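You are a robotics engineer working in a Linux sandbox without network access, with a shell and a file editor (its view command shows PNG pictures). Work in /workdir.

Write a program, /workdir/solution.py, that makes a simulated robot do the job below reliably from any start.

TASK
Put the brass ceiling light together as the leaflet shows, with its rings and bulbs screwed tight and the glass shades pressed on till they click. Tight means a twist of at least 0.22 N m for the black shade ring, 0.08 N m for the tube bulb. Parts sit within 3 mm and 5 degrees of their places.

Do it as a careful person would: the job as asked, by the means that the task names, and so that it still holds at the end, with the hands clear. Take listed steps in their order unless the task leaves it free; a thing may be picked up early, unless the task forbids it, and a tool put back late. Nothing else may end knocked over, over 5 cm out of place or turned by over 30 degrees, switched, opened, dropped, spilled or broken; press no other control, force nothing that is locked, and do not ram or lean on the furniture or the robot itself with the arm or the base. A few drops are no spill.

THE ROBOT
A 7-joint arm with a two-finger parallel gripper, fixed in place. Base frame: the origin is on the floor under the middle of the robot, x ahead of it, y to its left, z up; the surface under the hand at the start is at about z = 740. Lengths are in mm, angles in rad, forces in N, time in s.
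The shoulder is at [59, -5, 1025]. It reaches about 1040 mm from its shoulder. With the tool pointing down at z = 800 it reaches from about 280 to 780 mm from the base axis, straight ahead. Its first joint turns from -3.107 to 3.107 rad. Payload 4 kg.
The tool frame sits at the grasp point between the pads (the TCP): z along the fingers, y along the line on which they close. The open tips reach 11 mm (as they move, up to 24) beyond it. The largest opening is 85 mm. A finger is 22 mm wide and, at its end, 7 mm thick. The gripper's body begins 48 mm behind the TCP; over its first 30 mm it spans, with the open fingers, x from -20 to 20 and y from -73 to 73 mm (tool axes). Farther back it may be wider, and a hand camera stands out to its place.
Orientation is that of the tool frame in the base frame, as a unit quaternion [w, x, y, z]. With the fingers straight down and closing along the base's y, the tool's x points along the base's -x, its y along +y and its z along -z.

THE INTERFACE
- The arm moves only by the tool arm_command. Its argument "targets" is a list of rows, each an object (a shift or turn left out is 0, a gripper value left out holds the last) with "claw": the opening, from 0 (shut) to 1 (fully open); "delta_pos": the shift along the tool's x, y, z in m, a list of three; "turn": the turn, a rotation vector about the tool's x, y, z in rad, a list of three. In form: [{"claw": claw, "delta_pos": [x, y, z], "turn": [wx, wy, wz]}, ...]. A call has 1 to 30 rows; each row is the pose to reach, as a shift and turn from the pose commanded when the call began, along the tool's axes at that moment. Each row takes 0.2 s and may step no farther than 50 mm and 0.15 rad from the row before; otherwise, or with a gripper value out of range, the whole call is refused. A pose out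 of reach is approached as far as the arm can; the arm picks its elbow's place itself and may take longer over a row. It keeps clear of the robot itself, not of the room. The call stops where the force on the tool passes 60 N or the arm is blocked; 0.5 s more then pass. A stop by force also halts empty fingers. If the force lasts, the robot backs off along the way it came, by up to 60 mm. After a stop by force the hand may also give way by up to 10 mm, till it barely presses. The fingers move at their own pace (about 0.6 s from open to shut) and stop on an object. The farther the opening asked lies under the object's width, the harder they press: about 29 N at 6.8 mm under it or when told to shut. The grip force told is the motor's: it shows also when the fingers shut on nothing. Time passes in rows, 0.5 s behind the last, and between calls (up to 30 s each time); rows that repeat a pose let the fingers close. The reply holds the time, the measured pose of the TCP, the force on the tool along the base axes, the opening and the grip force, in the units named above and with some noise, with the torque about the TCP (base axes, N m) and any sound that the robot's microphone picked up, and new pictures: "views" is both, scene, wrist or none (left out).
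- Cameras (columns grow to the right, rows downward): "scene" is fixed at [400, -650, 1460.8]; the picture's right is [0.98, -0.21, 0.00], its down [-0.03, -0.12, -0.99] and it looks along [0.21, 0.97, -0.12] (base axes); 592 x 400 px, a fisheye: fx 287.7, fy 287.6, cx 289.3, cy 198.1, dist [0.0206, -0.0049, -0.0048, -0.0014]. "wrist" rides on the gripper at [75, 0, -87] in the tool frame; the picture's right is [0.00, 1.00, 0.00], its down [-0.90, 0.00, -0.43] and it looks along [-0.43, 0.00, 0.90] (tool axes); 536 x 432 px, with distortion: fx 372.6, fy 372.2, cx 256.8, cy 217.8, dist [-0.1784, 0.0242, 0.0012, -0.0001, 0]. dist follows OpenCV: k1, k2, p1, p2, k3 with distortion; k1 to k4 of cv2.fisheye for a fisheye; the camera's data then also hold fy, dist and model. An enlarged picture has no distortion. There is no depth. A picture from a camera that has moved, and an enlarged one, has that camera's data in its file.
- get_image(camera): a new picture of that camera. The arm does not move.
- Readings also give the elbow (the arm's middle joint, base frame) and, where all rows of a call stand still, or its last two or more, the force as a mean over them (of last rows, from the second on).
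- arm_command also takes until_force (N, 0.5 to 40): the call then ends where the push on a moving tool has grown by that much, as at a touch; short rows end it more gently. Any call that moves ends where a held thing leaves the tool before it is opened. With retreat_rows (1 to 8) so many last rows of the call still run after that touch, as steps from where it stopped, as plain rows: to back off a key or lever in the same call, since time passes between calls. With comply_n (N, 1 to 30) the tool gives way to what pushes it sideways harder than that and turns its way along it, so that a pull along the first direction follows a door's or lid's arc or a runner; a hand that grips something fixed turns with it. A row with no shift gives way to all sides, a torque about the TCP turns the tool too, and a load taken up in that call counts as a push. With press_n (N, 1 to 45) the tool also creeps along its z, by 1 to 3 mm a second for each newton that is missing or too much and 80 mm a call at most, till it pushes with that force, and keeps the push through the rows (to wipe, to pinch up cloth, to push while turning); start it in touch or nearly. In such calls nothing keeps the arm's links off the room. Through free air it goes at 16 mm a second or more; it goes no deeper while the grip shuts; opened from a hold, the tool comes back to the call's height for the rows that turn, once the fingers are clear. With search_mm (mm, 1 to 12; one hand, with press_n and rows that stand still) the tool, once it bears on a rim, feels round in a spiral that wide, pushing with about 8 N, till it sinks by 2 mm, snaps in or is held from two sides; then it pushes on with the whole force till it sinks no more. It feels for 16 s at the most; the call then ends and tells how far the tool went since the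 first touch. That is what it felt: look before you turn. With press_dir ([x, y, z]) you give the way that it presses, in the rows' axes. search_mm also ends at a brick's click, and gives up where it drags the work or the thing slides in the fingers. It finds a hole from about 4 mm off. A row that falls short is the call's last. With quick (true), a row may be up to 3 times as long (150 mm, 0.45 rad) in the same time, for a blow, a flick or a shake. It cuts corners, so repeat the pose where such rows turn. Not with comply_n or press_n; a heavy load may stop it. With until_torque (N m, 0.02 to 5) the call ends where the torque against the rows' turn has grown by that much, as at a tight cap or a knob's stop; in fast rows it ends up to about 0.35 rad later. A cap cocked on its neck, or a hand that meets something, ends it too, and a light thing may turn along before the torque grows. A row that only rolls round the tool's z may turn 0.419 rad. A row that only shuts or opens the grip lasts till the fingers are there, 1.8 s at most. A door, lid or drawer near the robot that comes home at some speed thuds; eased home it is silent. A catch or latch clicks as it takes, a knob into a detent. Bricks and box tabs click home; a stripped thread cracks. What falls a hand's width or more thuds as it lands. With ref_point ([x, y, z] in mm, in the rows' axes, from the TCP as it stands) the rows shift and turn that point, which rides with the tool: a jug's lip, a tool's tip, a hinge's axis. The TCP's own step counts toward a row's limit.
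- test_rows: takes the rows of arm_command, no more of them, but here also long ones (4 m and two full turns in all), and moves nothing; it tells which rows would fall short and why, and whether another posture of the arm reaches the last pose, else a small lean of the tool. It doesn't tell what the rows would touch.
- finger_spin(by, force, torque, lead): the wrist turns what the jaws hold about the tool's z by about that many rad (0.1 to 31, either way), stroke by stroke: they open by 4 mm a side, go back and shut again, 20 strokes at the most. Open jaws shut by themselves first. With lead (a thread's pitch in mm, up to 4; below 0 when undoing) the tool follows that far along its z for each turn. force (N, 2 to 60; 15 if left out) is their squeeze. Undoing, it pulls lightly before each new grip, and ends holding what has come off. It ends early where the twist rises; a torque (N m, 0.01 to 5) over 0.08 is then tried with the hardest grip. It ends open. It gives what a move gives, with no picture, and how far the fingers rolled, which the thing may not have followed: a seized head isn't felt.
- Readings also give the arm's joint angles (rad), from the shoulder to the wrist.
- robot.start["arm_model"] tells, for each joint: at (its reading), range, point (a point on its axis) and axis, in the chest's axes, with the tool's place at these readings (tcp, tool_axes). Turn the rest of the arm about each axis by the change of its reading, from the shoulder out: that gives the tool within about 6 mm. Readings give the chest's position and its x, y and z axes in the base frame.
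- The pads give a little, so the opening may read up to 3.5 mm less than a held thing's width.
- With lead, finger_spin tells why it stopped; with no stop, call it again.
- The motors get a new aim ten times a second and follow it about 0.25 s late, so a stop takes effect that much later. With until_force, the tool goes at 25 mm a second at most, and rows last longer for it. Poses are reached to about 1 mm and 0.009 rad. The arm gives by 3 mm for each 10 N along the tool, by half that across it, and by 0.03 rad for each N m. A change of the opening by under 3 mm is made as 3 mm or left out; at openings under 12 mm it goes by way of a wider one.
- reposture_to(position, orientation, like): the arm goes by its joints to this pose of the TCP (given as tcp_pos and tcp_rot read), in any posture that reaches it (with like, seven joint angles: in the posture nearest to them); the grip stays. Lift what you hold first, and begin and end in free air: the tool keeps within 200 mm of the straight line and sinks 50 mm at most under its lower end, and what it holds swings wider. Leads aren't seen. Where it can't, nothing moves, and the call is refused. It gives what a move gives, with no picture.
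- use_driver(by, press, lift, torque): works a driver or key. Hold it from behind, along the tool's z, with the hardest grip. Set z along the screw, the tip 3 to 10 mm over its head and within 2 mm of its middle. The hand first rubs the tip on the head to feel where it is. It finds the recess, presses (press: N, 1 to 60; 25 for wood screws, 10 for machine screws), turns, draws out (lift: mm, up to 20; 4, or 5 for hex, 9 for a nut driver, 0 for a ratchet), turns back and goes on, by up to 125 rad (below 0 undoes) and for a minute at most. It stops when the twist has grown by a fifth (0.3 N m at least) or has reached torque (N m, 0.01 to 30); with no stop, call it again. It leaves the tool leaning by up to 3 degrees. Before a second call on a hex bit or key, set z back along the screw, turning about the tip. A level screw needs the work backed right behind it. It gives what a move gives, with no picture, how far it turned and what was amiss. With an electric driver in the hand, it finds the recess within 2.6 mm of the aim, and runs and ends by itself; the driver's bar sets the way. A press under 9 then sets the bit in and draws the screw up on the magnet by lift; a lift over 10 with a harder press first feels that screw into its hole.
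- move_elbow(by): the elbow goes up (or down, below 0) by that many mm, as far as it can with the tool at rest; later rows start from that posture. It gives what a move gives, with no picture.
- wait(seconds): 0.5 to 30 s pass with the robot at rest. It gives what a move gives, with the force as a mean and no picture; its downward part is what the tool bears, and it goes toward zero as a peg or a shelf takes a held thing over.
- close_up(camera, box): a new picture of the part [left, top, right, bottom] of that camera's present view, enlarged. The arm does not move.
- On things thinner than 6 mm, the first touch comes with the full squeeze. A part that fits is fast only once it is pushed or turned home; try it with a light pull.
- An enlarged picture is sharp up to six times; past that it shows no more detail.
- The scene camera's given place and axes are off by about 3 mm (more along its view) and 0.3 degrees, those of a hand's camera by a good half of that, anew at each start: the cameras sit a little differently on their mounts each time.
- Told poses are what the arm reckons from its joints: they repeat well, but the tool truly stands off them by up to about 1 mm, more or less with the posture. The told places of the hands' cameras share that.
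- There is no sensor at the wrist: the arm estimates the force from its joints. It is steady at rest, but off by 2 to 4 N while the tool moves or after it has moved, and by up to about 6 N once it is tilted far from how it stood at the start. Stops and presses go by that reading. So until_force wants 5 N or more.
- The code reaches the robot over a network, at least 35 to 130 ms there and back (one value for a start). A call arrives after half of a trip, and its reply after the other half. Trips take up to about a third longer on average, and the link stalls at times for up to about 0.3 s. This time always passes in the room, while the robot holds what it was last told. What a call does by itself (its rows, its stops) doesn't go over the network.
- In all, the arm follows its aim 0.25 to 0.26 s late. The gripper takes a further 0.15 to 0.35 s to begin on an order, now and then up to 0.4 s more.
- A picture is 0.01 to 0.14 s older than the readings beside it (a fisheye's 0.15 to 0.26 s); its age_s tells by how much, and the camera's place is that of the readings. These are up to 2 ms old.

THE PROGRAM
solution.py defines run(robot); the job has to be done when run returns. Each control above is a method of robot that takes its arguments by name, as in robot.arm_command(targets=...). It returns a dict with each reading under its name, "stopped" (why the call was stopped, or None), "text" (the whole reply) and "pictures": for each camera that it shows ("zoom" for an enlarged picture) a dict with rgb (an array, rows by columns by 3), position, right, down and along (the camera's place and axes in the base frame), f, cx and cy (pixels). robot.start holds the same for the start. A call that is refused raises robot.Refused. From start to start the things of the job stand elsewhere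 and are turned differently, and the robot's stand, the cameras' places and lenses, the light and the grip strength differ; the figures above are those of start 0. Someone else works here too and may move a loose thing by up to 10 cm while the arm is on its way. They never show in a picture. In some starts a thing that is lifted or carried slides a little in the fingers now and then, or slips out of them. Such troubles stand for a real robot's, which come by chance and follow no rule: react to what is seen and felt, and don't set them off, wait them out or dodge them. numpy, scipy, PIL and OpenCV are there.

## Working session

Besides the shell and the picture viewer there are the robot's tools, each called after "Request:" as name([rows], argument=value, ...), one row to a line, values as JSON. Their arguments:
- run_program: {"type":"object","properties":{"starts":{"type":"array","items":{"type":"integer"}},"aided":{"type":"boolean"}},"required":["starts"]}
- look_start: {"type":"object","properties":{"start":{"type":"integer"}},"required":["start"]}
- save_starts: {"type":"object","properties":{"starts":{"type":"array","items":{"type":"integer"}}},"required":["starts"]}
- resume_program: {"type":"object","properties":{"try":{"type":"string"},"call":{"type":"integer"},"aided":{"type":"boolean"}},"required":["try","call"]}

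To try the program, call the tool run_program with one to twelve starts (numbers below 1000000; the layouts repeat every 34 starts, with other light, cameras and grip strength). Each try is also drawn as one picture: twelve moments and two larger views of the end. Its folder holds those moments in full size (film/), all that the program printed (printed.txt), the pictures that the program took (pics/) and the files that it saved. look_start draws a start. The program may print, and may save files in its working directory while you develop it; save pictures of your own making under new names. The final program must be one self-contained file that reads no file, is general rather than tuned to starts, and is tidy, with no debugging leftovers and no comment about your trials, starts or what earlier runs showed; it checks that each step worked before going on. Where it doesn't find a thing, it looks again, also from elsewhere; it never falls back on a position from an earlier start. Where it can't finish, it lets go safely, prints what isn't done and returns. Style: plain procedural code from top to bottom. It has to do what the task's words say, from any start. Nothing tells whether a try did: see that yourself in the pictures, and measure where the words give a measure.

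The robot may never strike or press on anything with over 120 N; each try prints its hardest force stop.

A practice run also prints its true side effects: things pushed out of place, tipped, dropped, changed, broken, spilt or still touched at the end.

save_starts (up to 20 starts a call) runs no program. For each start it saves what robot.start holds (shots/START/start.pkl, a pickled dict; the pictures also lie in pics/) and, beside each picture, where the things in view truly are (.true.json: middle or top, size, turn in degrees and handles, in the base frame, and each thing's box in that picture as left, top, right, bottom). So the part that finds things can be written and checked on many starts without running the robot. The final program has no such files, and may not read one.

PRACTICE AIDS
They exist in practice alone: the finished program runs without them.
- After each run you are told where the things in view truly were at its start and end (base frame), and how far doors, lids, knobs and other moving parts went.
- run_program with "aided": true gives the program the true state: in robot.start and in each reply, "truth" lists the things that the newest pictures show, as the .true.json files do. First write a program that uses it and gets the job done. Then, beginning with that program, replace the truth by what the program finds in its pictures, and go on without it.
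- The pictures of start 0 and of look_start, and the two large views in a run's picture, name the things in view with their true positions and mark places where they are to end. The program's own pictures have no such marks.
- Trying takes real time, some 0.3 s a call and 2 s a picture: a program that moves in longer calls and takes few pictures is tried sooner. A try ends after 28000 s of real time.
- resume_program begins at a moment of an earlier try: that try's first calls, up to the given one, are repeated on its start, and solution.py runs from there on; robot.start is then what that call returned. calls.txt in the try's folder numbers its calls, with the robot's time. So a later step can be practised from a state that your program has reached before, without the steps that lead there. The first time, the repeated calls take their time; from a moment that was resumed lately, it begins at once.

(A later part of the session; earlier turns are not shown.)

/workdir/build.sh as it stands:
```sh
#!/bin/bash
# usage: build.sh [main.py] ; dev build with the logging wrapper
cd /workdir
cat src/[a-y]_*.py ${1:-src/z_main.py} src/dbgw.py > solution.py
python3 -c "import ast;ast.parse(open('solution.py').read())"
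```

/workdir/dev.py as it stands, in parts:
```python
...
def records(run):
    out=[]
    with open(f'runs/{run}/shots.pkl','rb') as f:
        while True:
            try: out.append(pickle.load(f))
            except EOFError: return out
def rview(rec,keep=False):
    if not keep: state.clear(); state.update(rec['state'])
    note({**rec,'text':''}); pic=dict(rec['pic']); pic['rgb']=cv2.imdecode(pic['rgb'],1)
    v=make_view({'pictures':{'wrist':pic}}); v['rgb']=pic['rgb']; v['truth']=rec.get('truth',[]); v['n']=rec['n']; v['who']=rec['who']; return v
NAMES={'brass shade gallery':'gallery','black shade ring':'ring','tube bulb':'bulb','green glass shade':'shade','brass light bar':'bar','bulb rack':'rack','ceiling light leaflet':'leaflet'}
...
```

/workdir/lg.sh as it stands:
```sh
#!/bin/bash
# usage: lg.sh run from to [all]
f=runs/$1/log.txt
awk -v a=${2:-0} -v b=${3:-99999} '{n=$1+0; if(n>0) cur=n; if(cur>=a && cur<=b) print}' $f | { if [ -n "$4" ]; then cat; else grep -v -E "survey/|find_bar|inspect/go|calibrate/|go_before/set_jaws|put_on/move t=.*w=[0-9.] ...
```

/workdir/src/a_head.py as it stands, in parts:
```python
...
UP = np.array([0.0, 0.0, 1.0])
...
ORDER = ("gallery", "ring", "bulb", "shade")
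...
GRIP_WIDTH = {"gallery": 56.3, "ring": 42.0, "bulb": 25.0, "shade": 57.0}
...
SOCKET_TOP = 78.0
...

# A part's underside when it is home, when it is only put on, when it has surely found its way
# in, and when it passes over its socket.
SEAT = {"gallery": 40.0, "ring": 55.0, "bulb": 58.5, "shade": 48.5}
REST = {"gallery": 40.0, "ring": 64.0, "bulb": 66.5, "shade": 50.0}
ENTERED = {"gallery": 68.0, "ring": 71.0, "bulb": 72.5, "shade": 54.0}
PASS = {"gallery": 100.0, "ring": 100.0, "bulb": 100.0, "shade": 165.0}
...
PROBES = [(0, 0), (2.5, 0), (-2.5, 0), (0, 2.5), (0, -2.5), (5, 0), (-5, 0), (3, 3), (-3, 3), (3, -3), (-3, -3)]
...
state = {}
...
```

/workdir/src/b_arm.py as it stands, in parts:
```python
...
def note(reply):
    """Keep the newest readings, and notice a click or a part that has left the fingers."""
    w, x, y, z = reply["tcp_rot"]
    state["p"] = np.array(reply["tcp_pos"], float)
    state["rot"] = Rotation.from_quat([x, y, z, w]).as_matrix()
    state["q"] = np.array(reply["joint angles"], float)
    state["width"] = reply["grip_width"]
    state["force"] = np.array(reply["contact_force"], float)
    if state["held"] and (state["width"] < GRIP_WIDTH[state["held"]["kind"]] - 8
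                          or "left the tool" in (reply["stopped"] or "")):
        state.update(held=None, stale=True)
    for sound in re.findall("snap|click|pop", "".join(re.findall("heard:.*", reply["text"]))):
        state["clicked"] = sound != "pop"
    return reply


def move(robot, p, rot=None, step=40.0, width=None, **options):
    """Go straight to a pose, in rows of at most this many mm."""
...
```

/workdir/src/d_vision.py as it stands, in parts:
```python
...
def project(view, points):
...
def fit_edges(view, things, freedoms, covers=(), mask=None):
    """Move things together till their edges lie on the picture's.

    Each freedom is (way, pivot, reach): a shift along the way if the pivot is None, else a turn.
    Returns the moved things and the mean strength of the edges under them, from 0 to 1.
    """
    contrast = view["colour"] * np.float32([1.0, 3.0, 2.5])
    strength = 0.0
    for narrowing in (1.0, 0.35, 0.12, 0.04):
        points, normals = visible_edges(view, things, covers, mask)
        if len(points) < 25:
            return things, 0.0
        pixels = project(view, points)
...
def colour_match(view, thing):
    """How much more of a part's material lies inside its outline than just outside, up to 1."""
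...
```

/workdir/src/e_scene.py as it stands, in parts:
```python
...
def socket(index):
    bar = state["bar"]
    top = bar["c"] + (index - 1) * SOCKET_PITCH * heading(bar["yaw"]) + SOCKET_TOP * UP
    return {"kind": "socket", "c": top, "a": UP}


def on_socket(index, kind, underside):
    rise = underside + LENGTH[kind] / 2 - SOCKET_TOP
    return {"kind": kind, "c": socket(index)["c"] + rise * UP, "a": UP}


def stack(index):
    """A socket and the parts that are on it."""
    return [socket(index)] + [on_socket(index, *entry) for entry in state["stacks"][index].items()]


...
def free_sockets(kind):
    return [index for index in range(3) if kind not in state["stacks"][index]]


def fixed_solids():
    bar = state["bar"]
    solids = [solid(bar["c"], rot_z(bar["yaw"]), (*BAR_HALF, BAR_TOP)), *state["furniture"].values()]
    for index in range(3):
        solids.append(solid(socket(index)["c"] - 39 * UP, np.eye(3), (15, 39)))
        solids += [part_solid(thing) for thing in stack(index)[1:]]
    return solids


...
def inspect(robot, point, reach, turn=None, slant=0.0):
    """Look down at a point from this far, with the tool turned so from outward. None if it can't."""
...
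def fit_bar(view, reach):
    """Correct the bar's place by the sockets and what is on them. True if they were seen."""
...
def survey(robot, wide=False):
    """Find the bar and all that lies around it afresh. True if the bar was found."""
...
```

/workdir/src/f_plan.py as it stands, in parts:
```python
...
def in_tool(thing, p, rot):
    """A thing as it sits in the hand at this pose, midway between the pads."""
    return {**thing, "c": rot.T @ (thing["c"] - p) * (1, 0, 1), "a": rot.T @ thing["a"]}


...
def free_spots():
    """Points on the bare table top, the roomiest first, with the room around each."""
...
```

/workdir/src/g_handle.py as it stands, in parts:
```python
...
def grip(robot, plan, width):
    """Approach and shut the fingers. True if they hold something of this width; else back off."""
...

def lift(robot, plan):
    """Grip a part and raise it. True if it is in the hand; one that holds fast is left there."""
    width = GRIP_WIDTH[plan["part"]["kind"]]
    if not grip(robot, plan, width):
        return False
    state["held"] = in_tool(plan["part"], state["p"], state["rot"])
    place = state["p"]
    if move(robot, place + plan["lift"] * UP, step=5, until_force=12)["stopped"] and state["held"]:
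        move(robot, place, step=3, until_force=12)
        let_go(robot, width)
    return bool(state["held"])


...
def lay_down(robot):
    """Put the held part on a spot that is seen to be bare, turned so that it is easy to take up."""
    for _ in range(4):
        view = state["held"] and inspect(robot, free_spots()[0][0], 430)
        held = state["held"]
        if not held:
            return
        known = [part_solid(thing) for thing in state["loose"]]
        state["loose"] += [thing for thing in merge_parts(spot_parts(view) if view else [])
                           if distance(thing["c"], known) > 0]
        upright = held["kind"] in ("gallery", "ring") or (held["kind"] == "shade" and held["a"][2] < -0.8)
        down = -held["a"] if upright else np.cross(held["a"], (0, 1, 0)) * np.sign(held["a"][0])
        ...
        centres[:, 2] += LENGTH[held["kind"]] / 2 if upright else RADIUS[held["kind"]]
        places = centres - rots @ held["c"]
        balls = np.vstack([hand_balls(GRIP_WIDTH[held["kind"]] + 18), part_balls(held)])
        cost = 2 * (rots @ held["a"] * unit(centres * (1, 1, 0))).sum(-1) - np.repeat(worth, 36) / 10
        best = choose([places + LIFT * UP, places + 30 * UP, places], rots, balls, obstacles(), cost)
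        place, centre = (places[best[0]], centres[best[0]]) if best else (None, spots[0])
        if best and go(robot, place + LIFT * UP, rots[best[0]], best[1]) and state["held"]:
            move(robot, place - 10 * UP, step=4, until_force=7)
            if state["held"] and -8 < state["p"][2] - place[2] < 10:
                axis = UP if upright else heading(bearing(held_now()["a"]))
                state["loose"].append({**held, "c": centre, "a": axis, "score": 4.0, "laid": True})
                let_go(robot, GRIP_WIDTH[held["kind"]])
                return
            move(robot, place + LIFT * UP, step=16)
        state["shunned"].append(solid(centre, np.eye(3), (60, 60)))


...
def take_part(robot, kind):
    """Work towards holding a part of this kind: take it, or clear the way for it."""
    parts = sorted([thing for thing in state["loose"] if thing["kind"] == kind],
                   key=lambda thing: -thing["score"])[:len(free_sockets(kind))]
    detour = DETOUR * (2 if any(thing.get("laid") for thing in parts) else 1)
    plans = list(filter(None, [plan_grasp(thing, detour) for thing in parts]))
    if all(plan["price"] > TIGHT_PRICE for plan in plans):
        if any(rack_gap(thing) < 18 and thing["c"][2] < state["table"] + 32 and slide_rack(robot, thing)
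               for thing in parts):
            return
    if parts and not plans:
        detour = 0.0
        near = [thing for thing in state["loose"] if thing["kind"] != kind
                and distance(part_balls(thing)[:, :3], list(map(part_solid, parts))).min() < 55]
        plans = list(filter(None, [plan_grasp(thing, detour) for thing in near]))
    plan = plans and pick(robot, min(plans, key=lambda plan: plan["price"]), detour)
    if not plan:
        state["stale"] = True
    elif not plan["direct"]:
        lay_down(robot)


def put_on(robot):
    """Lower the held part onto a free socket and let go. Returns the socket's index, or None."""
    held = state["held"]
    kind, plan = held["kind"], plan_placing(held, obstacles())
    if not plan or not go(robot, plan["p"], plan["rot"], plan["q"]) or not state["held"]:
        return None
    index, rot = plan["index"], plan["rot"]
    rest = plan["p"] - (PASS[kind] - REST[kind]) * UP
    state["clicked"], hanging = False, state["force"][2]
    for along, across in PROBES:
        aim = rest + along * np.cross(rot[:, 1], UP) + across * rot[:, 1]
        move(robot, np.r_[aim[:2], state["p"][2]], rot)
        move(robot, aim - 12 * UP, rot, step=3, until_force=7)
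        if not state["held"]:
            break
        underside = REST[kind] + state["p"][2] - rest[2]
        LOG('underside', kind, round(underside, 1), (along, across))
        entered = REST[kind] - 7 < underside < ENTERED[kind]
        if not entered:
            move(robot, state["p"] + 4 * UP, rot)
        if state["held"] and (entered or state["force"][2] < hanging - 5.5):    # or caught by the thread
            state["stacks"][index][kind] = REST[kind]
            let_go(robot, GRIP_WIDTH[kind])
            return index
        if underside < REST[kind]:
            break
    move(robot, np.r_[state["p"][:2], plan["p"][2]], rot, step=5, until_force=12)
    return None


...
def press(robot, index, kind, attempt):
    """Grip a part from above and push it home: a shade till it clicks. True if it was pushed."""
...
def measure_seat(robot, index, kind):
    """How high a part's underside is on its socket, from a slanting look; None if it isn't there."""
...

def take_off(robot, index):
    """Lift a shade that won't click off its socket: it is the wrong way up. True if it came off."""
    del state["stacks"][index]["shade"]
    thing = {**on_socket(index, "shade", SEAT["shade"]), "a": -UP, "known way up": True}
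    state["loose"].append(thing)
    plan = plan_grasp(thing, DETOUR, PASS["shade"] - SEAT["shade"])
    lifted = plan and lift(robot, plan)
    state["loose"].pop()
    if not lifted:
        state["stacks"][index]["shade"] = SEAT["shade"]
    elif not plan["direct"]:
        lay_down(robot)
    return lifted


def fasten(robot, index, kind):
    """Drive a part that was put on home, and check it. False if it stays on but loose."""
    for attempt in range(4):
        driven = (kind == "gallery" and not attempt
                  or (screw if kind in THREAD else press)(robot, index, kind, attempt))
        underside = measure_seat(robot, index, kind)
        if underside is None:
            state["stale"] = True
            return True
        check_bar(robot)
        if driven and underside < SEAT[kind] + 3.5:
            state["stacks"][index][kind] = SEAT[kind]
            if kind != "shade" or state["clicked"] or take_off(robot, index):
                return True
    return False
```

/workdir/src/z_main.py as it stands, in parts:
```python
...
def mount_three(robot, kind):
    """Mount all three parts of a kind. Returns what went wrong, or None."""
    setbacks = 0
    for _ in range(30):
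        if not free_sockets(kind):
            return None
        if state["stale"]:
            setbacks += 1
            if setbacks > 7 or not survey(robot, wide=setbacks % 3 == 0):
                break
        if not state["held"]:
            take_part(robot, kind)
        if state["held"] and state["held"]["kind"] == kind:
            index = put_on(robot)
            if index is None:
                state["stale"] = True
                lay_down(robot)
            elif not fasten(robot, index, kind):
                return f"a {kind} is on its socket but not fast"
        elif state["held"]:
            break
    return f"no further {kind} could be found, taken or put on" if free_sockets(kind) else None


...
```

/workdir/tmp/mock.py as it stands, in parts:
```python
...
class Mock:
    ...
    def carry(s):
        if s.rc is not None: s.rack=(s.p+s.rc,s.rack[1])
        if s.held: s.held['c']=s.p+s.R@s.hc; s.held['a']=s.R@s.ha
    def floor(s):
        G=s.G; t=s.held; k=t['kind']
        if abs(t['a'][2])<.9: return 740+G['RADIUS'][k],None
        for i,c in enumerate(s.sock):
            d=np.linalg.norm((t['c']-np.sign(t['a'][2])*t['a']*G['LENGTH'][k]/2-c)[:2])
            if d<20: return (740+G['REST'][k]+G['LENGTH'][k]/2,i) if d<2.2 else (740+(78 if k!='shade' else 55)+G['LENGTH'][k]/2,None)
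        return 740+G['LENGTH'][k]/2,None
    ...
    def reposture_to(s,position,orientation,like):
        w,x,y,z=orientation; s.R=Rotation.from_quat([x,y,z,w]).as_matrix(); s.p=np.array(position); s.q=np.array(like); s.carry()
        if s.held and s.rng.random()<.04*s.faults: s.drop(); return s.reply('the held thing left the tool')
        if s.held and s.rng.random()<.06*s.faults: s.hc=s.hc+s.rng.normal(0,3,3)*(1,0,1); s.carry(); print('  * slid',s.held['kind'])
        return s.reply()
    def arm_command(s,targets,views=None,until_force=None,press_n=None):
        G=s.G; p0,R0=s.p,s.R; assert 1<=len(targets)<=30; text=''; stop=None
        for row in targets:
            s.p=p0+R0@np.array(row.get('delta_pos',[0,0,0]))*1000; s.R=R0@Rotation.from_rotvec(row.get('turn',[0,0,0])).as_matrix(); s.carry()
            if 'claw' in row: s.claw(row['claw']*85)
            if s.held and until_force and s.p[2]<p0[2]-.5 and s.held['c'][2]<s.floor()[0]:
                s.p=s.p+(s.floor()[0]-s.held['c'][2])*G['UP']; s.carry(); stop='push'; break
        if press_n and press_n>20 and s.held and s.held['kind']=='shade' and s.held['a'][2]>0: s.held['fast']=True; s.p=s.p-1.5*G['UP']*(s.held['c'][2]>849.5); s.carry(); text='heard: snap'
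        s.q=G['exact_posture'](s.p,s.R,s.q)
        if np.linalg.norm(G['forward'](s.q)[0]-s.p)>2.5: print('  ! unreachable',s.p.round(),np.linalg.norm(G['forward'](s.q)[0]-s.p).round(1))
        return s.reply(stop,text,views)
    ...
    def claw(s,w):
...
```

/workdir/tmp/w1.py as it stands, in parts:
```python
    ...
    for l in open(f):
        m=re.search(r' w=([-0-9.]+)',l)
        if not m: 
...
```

```bash
cd /workdir && grep -h -E "^SLIDE" runs/02[01]_start*/log.txt | head -30; grep -h -c "^held" runs/021_start*/log.txt | tr '\n' ' '; echo; W=200 ./lg.sh 027_start62 130 146 all; W=200 ./lg.sh 027_start43 394 413 all; head -50 tmp/h5.py
```

```text
SLIDE ring [-1.8  -0.32 -3.19] tilt 0 0
SLIDE gallery [-1.22  0.42  3.26] tilt 0 0
SLIDE ring [-1.94  0.69  3.01] tilt 0 0
SLIDE ring [ 0.57 -0.93  3.48] tilt 4 0
SLIDE ring [-1.42 -0.62  4.05] tilt 0 0
SLIDE bulb [-1.03 -1.04  3.94] tilt 1 0
SLIDE bulb [1.67 0.62 3.39] tilt 1 0
11 10 10 12 7 8 11 12 10 9 11 8 
 130 go/travel t=311 p=[207.8, 409.3, 861.2] F=[-0.8, 0.0, 0.2] w=78.0 
 131 pick/lift/grip/move t=316 p=[208.2, 409.7, 761.5] F=[-0.7, -0.3, 2.7] w=78.0 uf8 
 132 pick/lift/grip/set_jaws t=317 p=[208.1, 409.7, 761.6] F=[-0.4, -0.1, 3.5] w=56.6 
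 133 pick/lift/move t=321 p=[208.1, 408.7, 842.0] F=[-0.5, -1.3, -1.1] w=56.6 uf12 
 134 travel t=322 p=[214.1, 423.6, 886.0] F=[-1.4, 0.5, -1.2] w=56.6 
 135 travel t=324 p=[443.7, 394.4, 914.9] F=[-2.6, -0.1, -0.6] w=51.5 
 136 go/travel t=326 p=[433.6, 385.0, 861.1] F=[-1.7, -0.4, 2.7] w=51.5 
 137 put_on/move t=326 p=[433.6, 384.9, 861.1] F=[-1.5, -0.3, 2.7] w=51.5 
 138 put_on/move t=331 p=[432.8, 384.2, 809.7] F=[-0.9, -0.7, 2.7] w=51.5 uf7 TOUCH r20
underside gallery 48.6 (0, 0)
 139 put_on/let_go/set_jaws t=332 p=[432.7, 385.7, 809.6] F=[-1.4, -0.8, 2.9] w=74.9 
 140 put_on/let_go/move t=333 p=[432.4, 384.9, 870.7] F=[-1.0, 0.1, -0.9] w=74.9 
 141 go/travel t=335 p=[443.4, 395.3, 936.3] F=[-1.2, -0.7, 0.3] w=74.9 
 142 measure_seat/inspect/look t=336 p=[443.5, 395.3, 936.2] F=[-1.2, -0.8, 0.4] w=74.9 
seat gallery 36.8 0.53 -0.11
 143 go/travel t=339 p=[491.2, 289.7, 1057.7] F=[-0.3, 0.3, 1.6] w=74.9 
 144 check_bar/inspect/look t=339 p=[491.3, 289.6, 1057.8] F=[-0.2, 0.2, 1.6] w=74.9 
 145 pick/go_before/set_jaws t=341 p=[491.3, 289.6, 1057.8] F=[-0.2, 0.2, 1.7] w=78.0 
 146 go/travel t=344 p=[318.9, 242.2, 861.2] F=[-0.5, 0.2, 0.1] w=78.0 
 394 go/travel t=1414 p=[519.6, -320.8, 866.3] F=[-1.7, -0.1, -0.1] w=78.4 
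 395 pick/look t=1415 p=[520.0, -320.7, 866.6] F=[-1.4, -0.6, 0.6] w=78.4 
 396 lift/grip/go_before/set_jaws t=1416 p=[520.0, -320.7, 866.7] F=[-1.4, -0.5, 0.8] w=78.4 
 397 go/travel t=1417 p=[520.5, -321.7, 866.5] F=[-1.4, 0.1, 0.5] w=78.4 
 398 pick/lift/grip/move t=1422 p=[551.9, -333.2, 771.5] F=[-1.0, -0.1, 1.3] w=78.4 uf8 
 399 pick/lift/grip/set_jaws t=1423 p=[551.6, -333.3, 771.7] F=[-1.9, -0.2, 2.6] w=57.2 
 400 pick/lift/move t=1427 p=[551.8, -333.6, 851.8] F=[-0.7, -0.3, -1.5] w=57.2 uf12 
 401 travel t=1429 p=[647.1, -404.7, 1020.7] F=[-0.8, -1.4, -0.7] w=57.2 
 402 t=1432 p=[644.1, -312.3, 990.3] F=[-0.8, -0.4, -1.3] w=57.2 
 403 t=1435 p=[673.1, -259.9, 1097.5] F=[-2.3, -1.8, -3.2] w=57.2 
 404 go/travel t=1436 p=[625.0, -204.8, 973.1] F=[-1.7, -2.5, -3.7] w=57.2 
 405 put_on/move t=1437 p=[626.6, -205.4, 972.3] F=[-1.3, -2.0, -3.5] w=57.2 
 406 put_on/move t=1444 p=[626.0, -205.0, 885.0] F=[-0.8, -1.7, -3.0] w=57.2 uf7 
 407 put_on/move t=1447 p=[626.4, -204.4, 862.9] F=[0.6, -0.8, -0.7] w=57.2 uf7 TOUCH r11
underside shade 55.0 (0, 0)
 408 put_on/move t=1448 p=[625.1, -205.3, 866.8] F=[0.3, -1.3, -1.2] w=57.2 
 409 put_on/move t=1448 p=[627.9, -203.2, 865.7] F=[-2.0, -1.7, -3.1] w=57.2 
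 410 put_on/move t=1450 p=[628.2, -203.8, 862.8] F=[-2.5, -0.9, -1.8] w=57.2 uf7 TOUCH r5
underside shade 54.9 (2.5, 0)
 411 put_on/move t=1451 p=[628.0, -203.3, 866.6] F=[-1.5, -2.2, -3.4] w=57.2 
 412 put_on/move t=1451 p=[624.4, -206.7, 867.2] F=[-0.6, -2.1, -1.4] w=57.2 
 413 put_on/move t=1453 p=[623.9, -206.3, 867.1] F=[-1.5, -1.3, -1.1] w=57.2 uf7 TOUCH r3
underside shade 59.2 (-2.5, 0)
exec(open('dev.py').read())
def tru(r):
    h=r['state']['held']; 
    if not h: return None
    T=[t for t in r['truth'] if NAMES.get(t['name'])==h['kind']]
    if not T: return None
    t=min(T,key=lambda t:np.linalg.norm(np.array(t['centre'])-r['tcp_pos']))
    w,x,y,z=r['tcp_rot']; R=Rotation.from_quat([x,y,z,w]).as_matrix()
    bt=math.degrees(math.acos(np.clip((R@h['a'])[2],-1,1))); tt=t['tilt']
    return R.T@(np.array(t['centre'])-r['tcp_pos']),min(abs(tt-bt),abs(180-tt-bt))
for s in map(int,sys.argv[2:]):
    R=records(f'{sys.argv[1]}_start{s}'); ref=None; out=[]; bias=[]
    for r in R:
        x=tru(r)
        if x is None: ref=None; continue
        if ref is None or (r['who'].endswith('pick/look') and abs(r['tcp_pos'][2]-refz)<1e9 and r['n']-refn>3): ref=x; refn=r['n']; refz=r['tcp_pos'][2]; bias.append(x[0]-r['state']['held']['c']); continue
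        if 'put_on/look' in r['who']: continue
        d=x[0]-ref[0]
        if np.linalg.norm(d)>1.9 or x[1]>2.5: out.append(f"   n={r['n']} {r['who'][-20:]} {r['state']['held']['kind']} d={d} dtilt={x[1]:.0f}")
    print(s,'table',round(R[-1]['state']['table'],1),'cam',R[-1]['state']['camera'][:3],'bias',np.mean(bias,0),'sd',np.std(bias,0),len(bias)); print('\n'.join(out)) if out else 0
```

```bash
cd /workdir && grep ENTERED tmp/src_c3/a_head.py; grep -h "^underside shade" runs/02[01]_start*/log.txt | tr '\n' ';' | sed 's/underside shade //g'; echo; cat > tmp/c1.py <<'EOF'
exec(open('dev.py').read())
for d in sorted(glob.glob(f'runs/{sys.argv[1]}_start*')):
    R=records(d[5:]); E=[];P=[]
    for r in R:
        s=r['state']
        if 'pick' in r['who'] and s['bar']:
            T=[t for t in r['truth'] if NAMES.get(t['name'])=='bar']
        T=[t for t in r['truth'] if NAMES.get(t['name'])=='bar']
        if T and 'measure_seat' in r['who']: E.append(s['bar']['c'][:2]-T[0]['centre'][:2])
    s=R[-1]['state']
    print(d[5:],'table',round(s['table'],1),'cam',s['camera'][:3],s['camera'][3:]*1000,'bar err',np.mean(E,0),np.std(E,0))
EOF
python3 tmp/c1.py 027
```

```text
ENTERED = {"gallery": 68.0, "ring": 71.0, "bulb": 72.5, "shade": 53.0}
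53.2 (0, 0);53.8 (2.5, 0);52.7 (-2.5, 0);50.7 (0, 0);49.9 (0, 0);52.7 (0, 0);49.6 (0, 0);51.8 (0, 0);51.4 (0, 0);50.3 (0, 0);50.2 (0, 0);47.4 (0, 0);50.3 (0, 0);49.0 (0, 0);54.9 (0, 0);50.1 (2.5, 0);49.9 (0, 0);
027_start35 table 740.0 cam [-1.54  0.48 -0.37] [-0.65 -0.69 -0.14] bar err [1.49 0.83] [0.45 0.49]
027_start38 table 740.0 cam [-0.14  0.51 -2.02] [-1.3  -0.   -0.26] bar err [-0.06 -1.13] [0.37 0.42]
027_start41 table 741.2 cam [-1.03 -0.31  0.84] [1.19 0.14 0.25] bar err [1.3  0.22] [0.88 0.45]
027_start43 table 739.9 cam [ 0.59  0.99 -1.16] [-0.87  1.01 -0.24] bar err [0.36 0.55] [0.31 0.4 ]
027_start47 table 739.8 cam [-1.15  0.08 -0.83] [-0.01 -0.48  0.03] bar err [-1.77 -0.28] [0.46 0.36]
027_start58 table 739.9 cam [ 0.19 -0.48 -0.75] [ 0.05  0.12 -0.02] bar err [0.75 0.32] [0.69 0.34]
027_start61 table 739.9 cam [ 1.49 -0.36 -0.03] [0.4  1.54 0.07] bar err [0.74 0.06] [0.42 0.35]
027_start62 table 739.8 cam [ 2.49  0.06 -1.44] [ 0.01  1.94 -0.03] bar err [1.57 0.15] [0.37 0.56]
027_start64 table 740.2 cam [0.25 1.05 0.38] [-0.42  0.46 -0.17] bar err [-0.51 -1.37] [0.53 0.38]
027_start65 table 739.8 cam [ 0.69  0.66 -1.44] [-0.39  0.65 -0.16] bar err [-0.22 -1.84] [0.35 0.19]
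```

```bash
cd /workdir && n=$(grep -n "underside ring 75.6 (0, 0)" runs/027_start41/log.txt | head -1 | cut -d: -f1); sed -n "$((n-14)),$((n+28))p" runs/027_start41/log.txt | sed -E "s/(assemble|mount_three|take_part|fasten)\///g" | cut -c1-150
```

```text
 114 check_bar/inspect/look t=357 p=[500.0, 239.8, 1061.0] F=[1.2, 1.0, -0.2] w=66.1 {'views': 'wrist'}  ['mean force: [1.12, 1.03, -0.21]']
 115 pick/go_before/set_jaws t=359 p=[500.0, 239.8, 1061.0] F=[1.1, 1.0, -0.3] w=61.9   ['mean force: [1.14, 1.04, -0.23]']
 116 go/travel t=362 p=[677.0, 232.8, 865.1] F=[1.2, -0.5, 0.9] w=61.9   
 117 pick/look t=362 p=[676.8, 233.0, 865.4] F=[0.9, -0.4, 1.0] w=61.9 {'views': 'wrist'}  ['mean force: [0.93, -0.46, 1.0]']
 118 lift/grip/go_before/set_jaws t=364 p=[676.7, 233.0, 865.4] F=[0.9, -0.5, 1.0] w=61.9   ['mean force: [0.93, -0.46, 1.0]']
 119 go/travel t=364 p=[676.5, 231.8, 865.7] F=[1.2, -0.8, 0.5] w=61.9   
 120 pick/lift/grip/move t=369 p=[674.9, 232.2, 765.3] F=[1.4, -0.4, 0.6] w=61.9 {'until_force': 8}  
 121 pick/lift/grip/set_jaws t=371 p=[674.8, 232.3, 765.5] F=[1.9, -0.6, 0.5] w=42.2   ['mean force: [1.84, -0.58, 0.49]']
 122 pick/lift/move t=375 p=[676.0, 233.1, 846.4] F=[1.4, 0.1, -1.9] w=42.2 {'until_force': 12}  
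 123 travel t=376 p=[690.5, 237.2, 913.4] F=[0.3, -1.3, -1.8] w=42.2   
 124 travel t=378 p=[602.1, 174.1, 921.9] F=[2.3, -0.8, -0.4] w=42.2   
 125 go/travel t=379 p=[589.4, 170.1, 865.1] F=[1.1, -1.0, 1.2] w=42.2   
 126 put_on/move t=380 p=[589.5, 170.3, 864.9] F=[1.8, -0.8, 0.3] w=42.2   
 127 put_on/move t=383 p=[588.4, 168.9, 840.6] F=[-0.4, -1.1, 0.9] w=42.2 {'until_force': 7} STOP stopped in row 11: the force on the tool changed by 
underside ring 75.6 (0, 0)
 128 put_on/move t=384 p=[590.2, 169.7, 844.9] F=[1.8, -0.9, -1.0] w=42.2   
 129 put_on/move t=384 p=[588.7, 171.7, 844.8] F=[1.9, -1.4, -1.3] w=42.2   
 130 put_on/move t=386 p=[589.2, 171.7, 842.4] F=[1.8, -0.6, -0.3] w=42.2 {'until_force': 7} STOP stopped in row 4: the force on the tool changed by a
underside ring 77.4 (2.5, 0)
 131 put_on/move t=387 p=[588.9, 172.0, 846.9] F=[1.0, 0.6, -1.0] w=42.2   
 132 put_on/move t=388 p=[589.2, 167.1, 846.7] F=[1.3, 0.4, -0.5] w=42.2   
 133 put_on/move t=389 p=[588.4, 169.2, 840.7] F=[0.5, 1.8, 1.0] w=42.2 {'until_force': 7} STOP stopped in row 5: the force on the tool changed by as 
underside ring 75.7 (-2.5, 0)
 134 put_on/move t=390 p=[589.7, 167.1, 844.1] F=[0.4, 0.3, -0.3] w=42.2   
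 135 put_on/move t=391 p=[586.5, 169.8, 844.8] F=[1.7, -1.1, -0.6] w=42.2   
 136 put_on/move t=393 p=[587.3, 169.2, 829.2] F=[0.8, -0.3, 1.9] w=42.2 {'until_force': 7} STOP stopped in row 7: the force on the tool changed by as
underside ring 64.2 (0, 2.5)
 137 put_on/let_go/set_jaws t=394 p=[587.3, 169.2, 829.1] F=[1.0, 0.0, 1.3] w=60.0   ['mean force: [1.02, -0.08, 1.32]']
 138 put_on/let_go/move t=395 p=[586.8, 169.8, 889.5] F=[1.3, -0.3, -1.6] w=60.0   
 139 screw/reach_around/set_jaws t=396 p=[587.1, 169.9, 889.7] F=[1.3, -0.6, -1.1] w=66.1   ['mean force: [1.29, -0.51, -1.14]']
 140 go/travel t=402 p=[589.3, 170.7, 894.3] F=[1.6, -0.1, -0.2] w=66.1   
 141 screw/reach_around/move t=406 p=[589.9, 170.6, 829.2] F=[0.9, 0.5, 1.0] w=66.1 {'until_force': 8}  
 142 screw t=470 p=[587.3, 169.7, 822.8] F=[0.4, -0.3, -0.5] w=61.2 {'by': 31, 'force': 20, 'torque': 0.3, 'lead': 3.0}  ['mean force: [0.51, -0.34, -
 143 screw t=497 p=[587.9, 170.6, 822.3] F=[0.8, -0.9, -0.1] w=60.8 {'by': 31, 'force': 20, 'torque': 0.3, 'lead': 3.0} STOP the twist at the wrist ro
 144 screw/set_jaws t=498 p=[587.8, 170.6, 822.3] F=[0.9, -0.8, -0.1] w=66.1   ['mean force: [0.86, -0.88, -0.13]']
 145 screw/move t=500 p=[589.3, 170.1, 894.8] F=[0.9, -0.4, -1.5] w=66.1   
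 146 go/travel t=502 p=[548.9, 163.7, 944.8] F=[0.7, -0.8, -1.5] w=66.1   
 147 measure_seat/inspect/look t=503 p=[548.9, 163.5, 944.8] F=[0.8, -0.7, -1.5] w=66.1 {'views': 'wrist'}  ['mean force: [0.78, -0.76, -1.4]']
seat ring 52.3 0.76 0.89
 148 go/travel t=507 p=[499.9, 240.1, 1060.8] F=[1.6, -1.8, 0.1] w=66.1   
 149 check_bar/inspect/look t=508 p=[499.9, 239.9, 1060.6] F=[1.6, -1.8, 0.1] w=66.1 {'views': 'wrist'}  ['mean force: [1.57, -1.87, 0.11]']
 150 pick/go_before/set_jaws t=510 p=[499.9, 239.9, 1060.6] F=[1.4, -1.2, -0.9] w=61.9   ['mean force: [1.49, -1.34, -0.79]']
 151 go/travel t=512 p=[531.1, 73.2, 865.3] F=[1.7, 0.9, 0.6] w=61.9   
```

```bash
cd /workdir && for x in "020_start0 79 84" "020_start2 79 82" "020_start2 113 118" "021_start4 41 46" "027_start43 63 65" "027_start62 96 99"; do set -- $x; echo "== $1"; W=130 ./lg.sh $1 $2 $3 all; done; cat > tmp/c2.py <<'EOF'
exec(open('dev.py').read())
for run,n in (('020_start0',79),('020_start2',79),('020_start2',113),('021_start4',41),('027_start43',63),('027_start62',96)):
    R=records(run); A={}; B={}
    for r in R:
        for t in r['truth']:
            if NAMES.get(t['name'])=='gallery': (A if r['n']<=n else B if n+5<r['n']<n+36 else {})[tuple(t['centre'])]=t['tilt']
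    print(run,{k:v for k,v in B.items() if k not in A and k[2]<790})
EOF
python3 tmp/c2.py
```

```text
== 020_start0
 79 pick/set_jaws t=169 p=[582.2, 304.4, 761.2] F=[-0.4, -0.8, -0.4] w=56.6 
 80 pick/move t=171 p=[582.4, 304.5, 841.0] F=[-0.4, 0.7, -0.5] w=56.6 
 81 go/travel t=172 p=[655.2, 120.7, 854.1] F=[2.1, -6.0, -0.4] w=26.5 STOP the held thing left the tool; the commanded pose is no
 82 go/travel t=174 p=[668.1, -1.2, 860.8] F=[-0.1, -0.8, 0.3] w=0.0 
 83 survey/set_jaws t=175 p=[668.1, -1.2, 861.0] F=[-0.1, -0.4, 0.2] w=85.0 
 84 go/travel t=182 p=[600.3, -96.7, 1178.9] F=[0.5, 0.4, 1.0] w=85.0 
== 020_start2
 79 pick/set_jaws t=181 p=[494.9, 229.6, 760.8] F=[-0.1, -0.1, 0.4] w=58.1 
 80 pick/move t=183 p=[494.5, 229.3, 832.0] F=[1.0, 0.5, -2.0] w=4.4 STOP stopped in row 5: the held thing left the tool; the comm
 81 survey/set_jaws t=184 p=[494.6, 229.3, 832.2] F=[0.9, 0.3, -1.6] w=85.1 
 82 go/travel t=187 p=[528.5, 60.4, 1169.7] F=[0.9, -0.3, -0.2] w=85.1 
== 020_start2
 113 pick/set_jaws t=262 p=[494.4, 225.4, 760.9] F=[0.2, -0.4, -0.7] w=57.6 
 114 pick/move t=263 p=[494.2, 225.1, 840.8] F=[0.7, 0.5, -1.2] w=57.6 
 115 travel t=265 p=[508.3, 231.9, 890.9] F=[0.9, -0.9, -3.1] w=40.7 STOP the held thing left the tool; the commanded pose is now 
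 116 go/travel t=266 p=[586.2, 184.9, 860.0] F=[-0.1, -0.1, -1.7] w=0.0 
 117 survey/set_jaws t=268 p=[586.1, 185.1, 860.4] F=[-0.1, 0.2, -1.6] w=85.1 
 118 go/travel t=271 p=[603.9, 72.1, 1178.6] F=[-0.1, 0.1, -0.3] w=85.1 
== 021_start4
 41 pick/set_jaws t=118 p=[490.0, 419.5, 761.5] F=[0.5, -1.0, 0.3] w=56.8 
 42 pick/look t=119 p=[490.0, 419.5, 761.5] F=[0.4, -1.0, 0.3] w=56.8 
 43 pick/move t=121 p=[490.5, 418.9, 841.7] F=[0.4, 1.3, -0.5] w=56.8 
 44 pick/look t=122 p=[490.5, 418.7, 841.3] F=[0.6, 1.4, -0.2] w=56.8 
 45 travel t=123 p=[501.5, 429.0, 902.0] F=[1.3, 2.3, -0.3] w=56.8 
 46 travel t=124 p=[486.4, 413.1, 907.0] F=[-0.1, 1.8, -0.1] w=32.7 STOP the held thing left the tool; the commanded pose is now t
== 027_start43
 63 pick/lift/grip/set_jaws t=156 p=[433.1, -263.0, 762.0] F=[0.1, 0.4, 0.3] w=56.8 
 64 pick/lift/move t=158 p=[433.4, -263.0, 812.8] F=[0.8, 0.5, 0.6] w=44.8 uf12 STOP stopped in row 11: the held thing left the to
 65 survey/set_jaws t=160 p=[433.5, -263.2, 813.0] F=[-0.3, 0.9, 0.5] w=85.2 
== 027_start62
 96 pick/lift/grip/set_jaws t=233 p=[201.3, 391.5, 760.8] F=[-0.8, -0.6, 2.1] w=56.6 
 97 pick/lift/move t=237 p=[200.5, 391.7, 841.1] F=[-1.7, -0.9, -1.1] w=56.6 uf12 
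 98 travel t=238 p=[205.3, 406.8, 882.2] F=[-2.2, -1.2, 0.9] w=33.9 STOP the held thing left the tool; the commanded pose is now t
 99 go/travel t=240 p=[432.1, 384.2, 860.1] F=[-2.3, 0.9, 0.8] w=0.0 
020_start0 {(644.0, 160.0, 774.0): 0}
020_start2 {(493.0, 227.0, 747.0): 0}
020_start2 {(512.0, 234.0, 747.0): 0}
021_start4 {}
027_start43 {(434.0, -269.0, 747.0): 0}
027_start62 {(207.0, 409.0, 747.0): 0}
```

```bash
cd /workdir && cat > tmp/c3.py <<'EOF'
exec(open('dev.py').read())
import copy
out={}
for d in sorted(glob.glob(f'runs/{sys.argv[1]}_start*')):
    R=records(d[5:])
    for r in R:
        if 'measure_seat' in r['who']:
            v=rview(copy.deepcopy(r)); S=state['stacks']
            kind=ORDER[max(len(s) for s in S)-1]
            if not fit_bar(v,4): print('nobar'); continue
            for i in range(3):
                px=project(v,socket(i)['c'])
                if not(60<px[0]<470 and 60<px[1]<300): continue
                for k in ORDER:
                    lower=ORDER[:ORDER.index(k)]
                    has=k in S[i]
                    if not (all(x in S[i] for x in lower) and len(S[i])==len(lower)+has): continue
                    keep=dict(S[i]); S[i].pop(k,None)
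                    part=on_socket(i,k,REST[k]+4)
                    [seen],st=fit_edges(v,[part],[(UP,None,16)],stack(i))
                    out.setdefault((k,has),[]).append((st,colour_match(v,seen),REST[k]+4+seen['c'][2]-part['c'][2]))
                    S[i].clear(); S[i].update(keep)
for k,x in sorted(out.items()):
    x=np.array(x); print(k,len(x),'strength',np.percentile(x[:,0],[0,10,50,90,100]),'colour',np.percentile(x[:,1],[0,50,100]),'h',np.percentile(x[:,2],[0,50,100]))
EOF
python3 tmp/c3.py 027
```

```text
('bulb', False) 58 strength [0.27 0.3  0.35 0.42 0.53] colour [-0.03 -0.    0.04] h [53.75 62.88 81.44]
('bulb', True) 63 strength [0.52 0.56 0.62 0.71 0.77] colour [0.04 0.57 0.72] h [58.   59.2  74.56]
('gallery', False) 5 strength [0.38 0.38 0.39 0.42 0.43] colour [-0.13 -0.05 -0.01] h [34.4  42.55 44.74]
('gallery', True) 61 strength [0.5  0.56 0.62 0.7  0.73] colour [-0.13 -0.02  0.19] h [38.09 39.85 40.96]
('ring', False) 61 strength [0.47 0.48 0.51 0.55 0.57] colour [0.19 0.44 0.52] h [44.5  46.38 85.25]
('ring', True) 58 strength [0.7  0.72 0.75 0.77 0.79] colour [0.61 0.72 0.91] h [52.54 53.89 55.21]
('shade', False) 63 strength [0.19 0.22 0.28 0.38 0.5 ] colour [-0.14  0.    0.09] h [35.06 45.78 69.05]
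('shade', True) 58 strength [0.52 0.56 0.59 0.63 0.66] colour [0.53 0.67 0.86] h [45.34 47.33 48.44]
```

```bash
cd /workdir && sed -i 's/if not(60<px\[0\]<470 and 60<px\[1\]<300): continue/if not(40<px[0]<490 and 40<px[1]<330): continue/; s/for k in ORDER:$/for k in ORDER[:2]:/' tmp/c3.py && python3 tmp/c3.py '02[017]' 2>&1 | grep -v nobar | tail -5
```

```text
('gallery', False) 33 strength [0.37 0.39 0.42 0.48 0.52] colour [-0.13 -0.01  0.08] h [32.34 40.45 45.9 ]
('gallery', True) 167 strength [0.5  0.56 0.63 0.69 0.74] colour [-0.13  0.01  0.21] h [37.74 39.91 40.96]
('ring', False) 167 strength [0.4  0.47 0.51 0.55 0.57] colour [0.19 0.43 0.56] h [43.87 46.46 85.25]
('ring', True) 171 strength [0.   0.71 0.75 0.77 0.79] colour [-0.14  0.73  0.92] h [46.66 54.08 68.  ]
```

```bash
cd /workdir && cp -r src tmp/src_c5a && python3 - <<'EOF'
def sub(f,old,new):
    s=open(f).read(); assert s.count(old)==1,(f,old,s.count(old)); open(f,'w').write(s.replace(old,new))
sub('src/b_arm.py','''state["width"] < GRIP_WIDTH[state["held"]["kind"]] - 8
''','''state["width"] < 0.72 * GRIP_WIDTH[state["held"]["kind"]]
''')
g='src/g_handle.py'
sub(g,'''def lift(robot, plan):
    """Grip a part and raise it. True if it is in the hand; one that holds fast is left there."""
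    width = GRIP_WIDTH[plan["part"]["kind"]]
    if not grip(robot, plan, width):
        return False
    state["held"] = in_tool(plan["part"], state["p"], state["rot"])
    place = state["p"]
    if move(robot, place + plan["lift"] * UP, step=5, until_force=12)["stopped"] and state["held"]:
        move(robot, place, step=3, until_force=12)
''','''def barely_held():
    """True if the fingers have closed further on the held part: it has slid out to their tips."""
    return state["width"] < state["gripped at"] - 2


def lift(robot, plan):
    """Grip a part and raise it. True if it is in the hand; one that sticks or slides is put back."""
    width = GRIP_WIDTH[plan["part"]["kind"]]
    if not grip(robot, plan, width):
        return False
    state.update({"held": in_tool(plan["part"], state["p"], state["rot"]),
                  "gripped at": state["width"], "clicked": False})
    place = state["p"]
    stopped = move(robot, place + plan["lift"] * UP, step=5, until_force=12)["stopped"]
    if state["held"] and (stopped or barely_held()):
        move(robot, place, step=3, until_force=12 if stopped else 7)
''')
sub(g,'''    for _ in range(4):
        view = state["held"] and inspect(robot, free_spots()[0][0], 430)''','''    for attempt in range(4):
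        view = state["held"] and inspect(robot, free_spots()[0][0], 430)''')
sub(g,'''            if state["held"] and -8 < state["p"][2] - place[2] < 10:
''','''            early = 40 if attempt or barely_held() else 10     # it may hang lower than it was gripped
            if state["held"] and -8 < state["p"][2] - place[2] < early:
''')
sub(g,'''    index, rot = plan["index"], plan["rot"]
    rest = plan["p"] - (PASS[kind] - REST[kind]) * UP
    state["clicked"], hanging = False, state["force"][2]
    for along, across in PROBES:
''','''    if kind in ("bulb", "shade") and barely_held():
        return None
    index, rot, hanging = plan["index"], plan["rot"], state["force"][2]
    rest = plan["p"] - (PASS[kind] - REST[kind]) * UP
    for number, (along, across) in enumerate(PROBES):
''')
sub(g,'''        entered = REST[kind] - 7 < underside < ENTERED[kind]
''','''        entered = REST[kind] - 7 < underside < ENTERED[kind][number > 3]
''')
sub(g,'''        if underside < REST[kind]:
            break
''','''        if not REST[kind] < underside < SOCKET_TOP + 16:
            break
''')
sub(g,'''def take_off(robot, index):''','''def find_fallen(robot, kind):
    """The free socket that a missing part has fallen onto, or None. Flat parts are also felt for."""
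    for index in free_sockets(kind):
        state["stacks"][index][kind] = REST[kind]
        if measure_seat(robot, index, kind) is not None:
            state["stacks"][index][kind] = REST[kind]
            if kind in ("bulb", "shade") or press(robot, index, kind, 0):
                return index
            del state["stacks"][index][kind]
    return None


def take_off(robot, index):''')
sub('src/a_head.py','''# A part's underside when it is home, when it is only put on, when it has surely found its way
# in, and when it passes over its socket.
''','''# A part's underside when it is home, when it is only put on, when it has found its way in (well,
# and well enough where no better place is felt), and when it passes over its socket.
''')
sub('src/a_head.py','''ENTERED = {"gallery": 68.0, "ring": 71.0, "bulb": 72.5, "shade": 54.0}''',
'''ENTERED = {"gallery": (68, 68), "ring": (71, 71), "bulb": (72.5, 72.5), "shade": (54, 63)}''')
sub('src/z_main.py','''        if state["stale"]:
            setbacks += 1
            if setbacks > 7 or not survey(robot, wide=setbacks % 3 == 0):
                break
        if not state["held"]:
            take_part(robot, kind)
        if state["held"] and state["held"]["kind"] == kind:
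            index = put_on(robot)
            if index is None:
                state["stale"] = True
                lay_down(robot)
            elif not fasten(robot, index, kind):
                return f"a {kind} is on its socket but not fast"
        elif state["held"]:
            break
''','''        index = None
        if state["stale"]:
            setbacks += 1
            if setbacks > 7 or not survey(robot, wide=setbacks % 3 == 0):
                break
            if not state["held"] and len(loose_parts(kind)) < len(free_sockets(kind)):
                index = find_fallen(robot, kind)
        if index is None and not state["held"]:
            take_part(robot, kind)
        if state["held"]:
            if state["held"]["kind"] != kind:
                break
            index = put_on(robot)
            if index is None:
                state["stale"] = True
                lay_down(robot)
        if index is not None and not fasten(robot, index, kind):
            return f"a {kind} is on its socket but not fast"
''')
sub(g,'''    parts = sorted([thing for thing in state["loose"] if thing["kind"] == kind],
                   key=lambda thing: -thing["score"])[:len(free_sockets(kind))]
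''','''    parts = loose_parts(kind)
''')
sub('src/e_scene.py','''def fixed_solids():''','''def loose_parts(kind):
    """The surest of the parts of a kind that were seen on the table, as many as are still needed."""
    parts = [thing for thing in state["loose"] if thing["kind"] == kind]
    return sorted(parts, key=lambda thing: -thing["score"])[:len(free_sockets(kind))]


def fixed_solids():''')
EOF
for s in 58 64 43; do echo "== $s"; n=$(grep -n "survey/set_jaws" runs/027_start$s/log.txt | tail -1 | cut -d: -f1); sed -n "$((n-5)),$((n))p" runs/027_start$s/log.txt | sed -E "s/(assemble|mount_three|take_part|fasten)\///g" | cut -c1-130; done; grep -h REFUSED runs/027_start*/log.txt | cut -d' ' -f3- | sed -E 's/[-0-9.]+/N/g' | cut -c1-200 | sort | uniq -c | sort -rn | head
```

```text
== 58
 337 go/travel t=1273 p=[541.4, 14.8, 1057.4] F=[-0.8, 0.4, -0.2] w=85.2   
 338 check_bar/inspect/look t=1273 p=[541.3, 15.0, 1057.4] F=[-0.6, 0.9, -0.3] w=85.2 {'views': 'wrist'}  ['mean force: [-0.52, 0.
 339 pick/go_before/set_jaws t=1275 p=[541.3, 15.0, 1057.5] F=[-0.6, 0.9, -0.2] w=78.3   ['mean force: [-0.52, 0.84, -0.24]']
 340 go/travel t=1280 p=[627.5, 347.0, 866.1] F=[-0.5, 0.2, 0.0] w=78.3   
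 341 pick/look t=1280 p=[627.7, 346.8, 866.6] F=[0.1, -0.1, -0.1] w=78.3 {'views': 'wrist'}  ['mean force: [0.2, -0.19, -0.06]']
 342 survey/set_jaws t=1282 p=[627.7, 346.8, 866.6] F=[0.2, -0.2, -0.1] w=85.2   ['mean force: [0.22, -0.19, -0.06]']
== 64
  60 go/travel t=148 p=[613.3, -413.0, 862.0] F=[-1.6, -0.2, 0.8] w=78.4   
  61 pick/lift/grip/move t=153 p=[614.0, -413.2, 761.2] F=[-0.2, 0.3, 2.6] w=78.4 {'until_force': 8}  
  62 pick/lift/grip/set_jaws t=155 p=[615.1, -412.9, 763.9] F=[-1.1, 1.3, 5.4] w=0.0   ['mean force: [-0.73, 0.8, 4.03]']
  63 pick/lift/grip/set_jaws t=156 p=[613.6, -413.4, 760.6] F=[-1.3, -0.5, 1.4] w=78.1   ['mean force: [-0.78, -0.27, 2.85]']
  64 pick/lift/grip/move t=158 p=[613.8, -412.5, 862.9] F=[-0.9, 0.8, 0.6] w=78.1   
  65 survey/set_jaws t=159 p=[613.7, -412.5, 863.0] F=[-0.9, 0.9, 0.7] w=85.2   ['mean force: [-0.9, 0.91, 0.88]']
== 43
 443 travel t=1495 p=[519.5, -18.6, 945.5] F=[0.8, -0.9, -0.3] w=56.8   
 444 travel t=1498 p=[430.1, 251.0, 851.7] F=[-0.4, -0.5, -0.6] w=56.4   
 445 lay_down/move t=1503 p=[431.4, 252.1, 770.8] F=[-0.7, 0.2, 0.4] w=56.4 {'until_force': 7} STOP stopped in row 23: the force o
 446 lay_down/let_go/set_jaws t=1504 p=[431.6, 252.0, 770.8] F=[-0.7, -0.9, 0.5] w=74.8   ['mean force: [-0.71, -0.62, 0.66]']
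 447 lay_down/let_go/move t=1505 p=[409.9, 251.6, 826.7] F=[-1.3, 0.7, 0.2] w=74.8   
 448 survey/set_jaws t=1506 p=[410.2, 251.4, 826.7] F=[-1.6, 0.4, 0.0] w=84.8   ['mean force: [-1.37, 0.42, 0.14]']
     20  REFUSED reposture_to it found no way there; nothing moved
     13 travel REFUSED reposture_to it found no way there; nothing moved
      9 go/travel REFUSED reposture_to it found no way there; nothing moved
      1 N travel REFUSED reposture_to it found no way there; nothing moved
      1 N go/travel REFUSED reposture_to it found no way there; nothing moved
```

```bash
cd /workdir && python3 - <<'EOF'
s=open('tmp/mock.py').read()
s=s.replace('''            if s.held and until_force and s.p[2]<p0[2]-.5 and s.held['c'][2]<s.floor()[0]:''','''            if s.held and until_force==7 and s.floor()[1] is not None and s.rng.random()<.006*s.faults:
                print('  * fell on socket',s.held['kind']); s.claw(85); s.w=3.; stop='the held thing left the tool'; break
            if s.held and until_force and s.p[2]<p0[2]-.5 and s.held['c'][2]<s.floor()[0]:''')
s=s.replace('''s.carry(); print('  * slid',s.held['kind'])''','''s.carry(); s.w-=3*(s.rng.random()<.4); print('  * slid',s.held['kind'],s.w)''')
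open('tmp/mock.py','w').write(s)
EOF
./build.sh; (timeout 560 python3 tmp/mock.py 2 2 3 > tmp/o1.txt 2>&1 &); timeout 560 python3 tmp/mock.py 2 5 6 > tmp/o2.txt 2>&1; sleep 5; cat tmp/o1.txt tmp/o2.txt
```

```text
  * fell on socket gallery
  * fell on socket gallery
  * slid ring 42.0
  * slid bulb 22.0
  * slid bulb 19.0
  * dropped bulb [437. 190. 752.]
  * dropped bulb [449. 132. 752.]
  * slid bulb 25.0
  * fell on socket bulb
  * slid shade 57.0
  * dropped shade [705. -49. 769.]
  * slid shade 57.0
  * fell on socket shade
  * dropped shade [675. 483. 769.]
  * dropped shade [700. -75. 769.]
  * slid shade 57.0
Not done: a shade is on its socket but not fast. Still to mount: nothing.
2 on 12 fast 9 calls 907 surveys 11 307 s
  * slid gallery 56.3
  * slid gallery 53.3
  * fell on socket gallery
  * fell on socket gallery
  * dropped ring [449. 117. 746.]
  * slid bulb 25.0
  * slid shade 54.0
  * slid shade 57.0
  * dropped shade [ 654. -303.  769.]
The ceiling light is put together.
3 on 12 fast 9 calls 646 surveys 7 207 s
  * fell on socket gallery
Not done: no further gallery could be found, taken or put on. Still to mount: 1 x gallery, 3 x ring, 3 x bulb, 3 x shade.
5 on 3 fast 0 calls 331 surveys 8 256 s
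```

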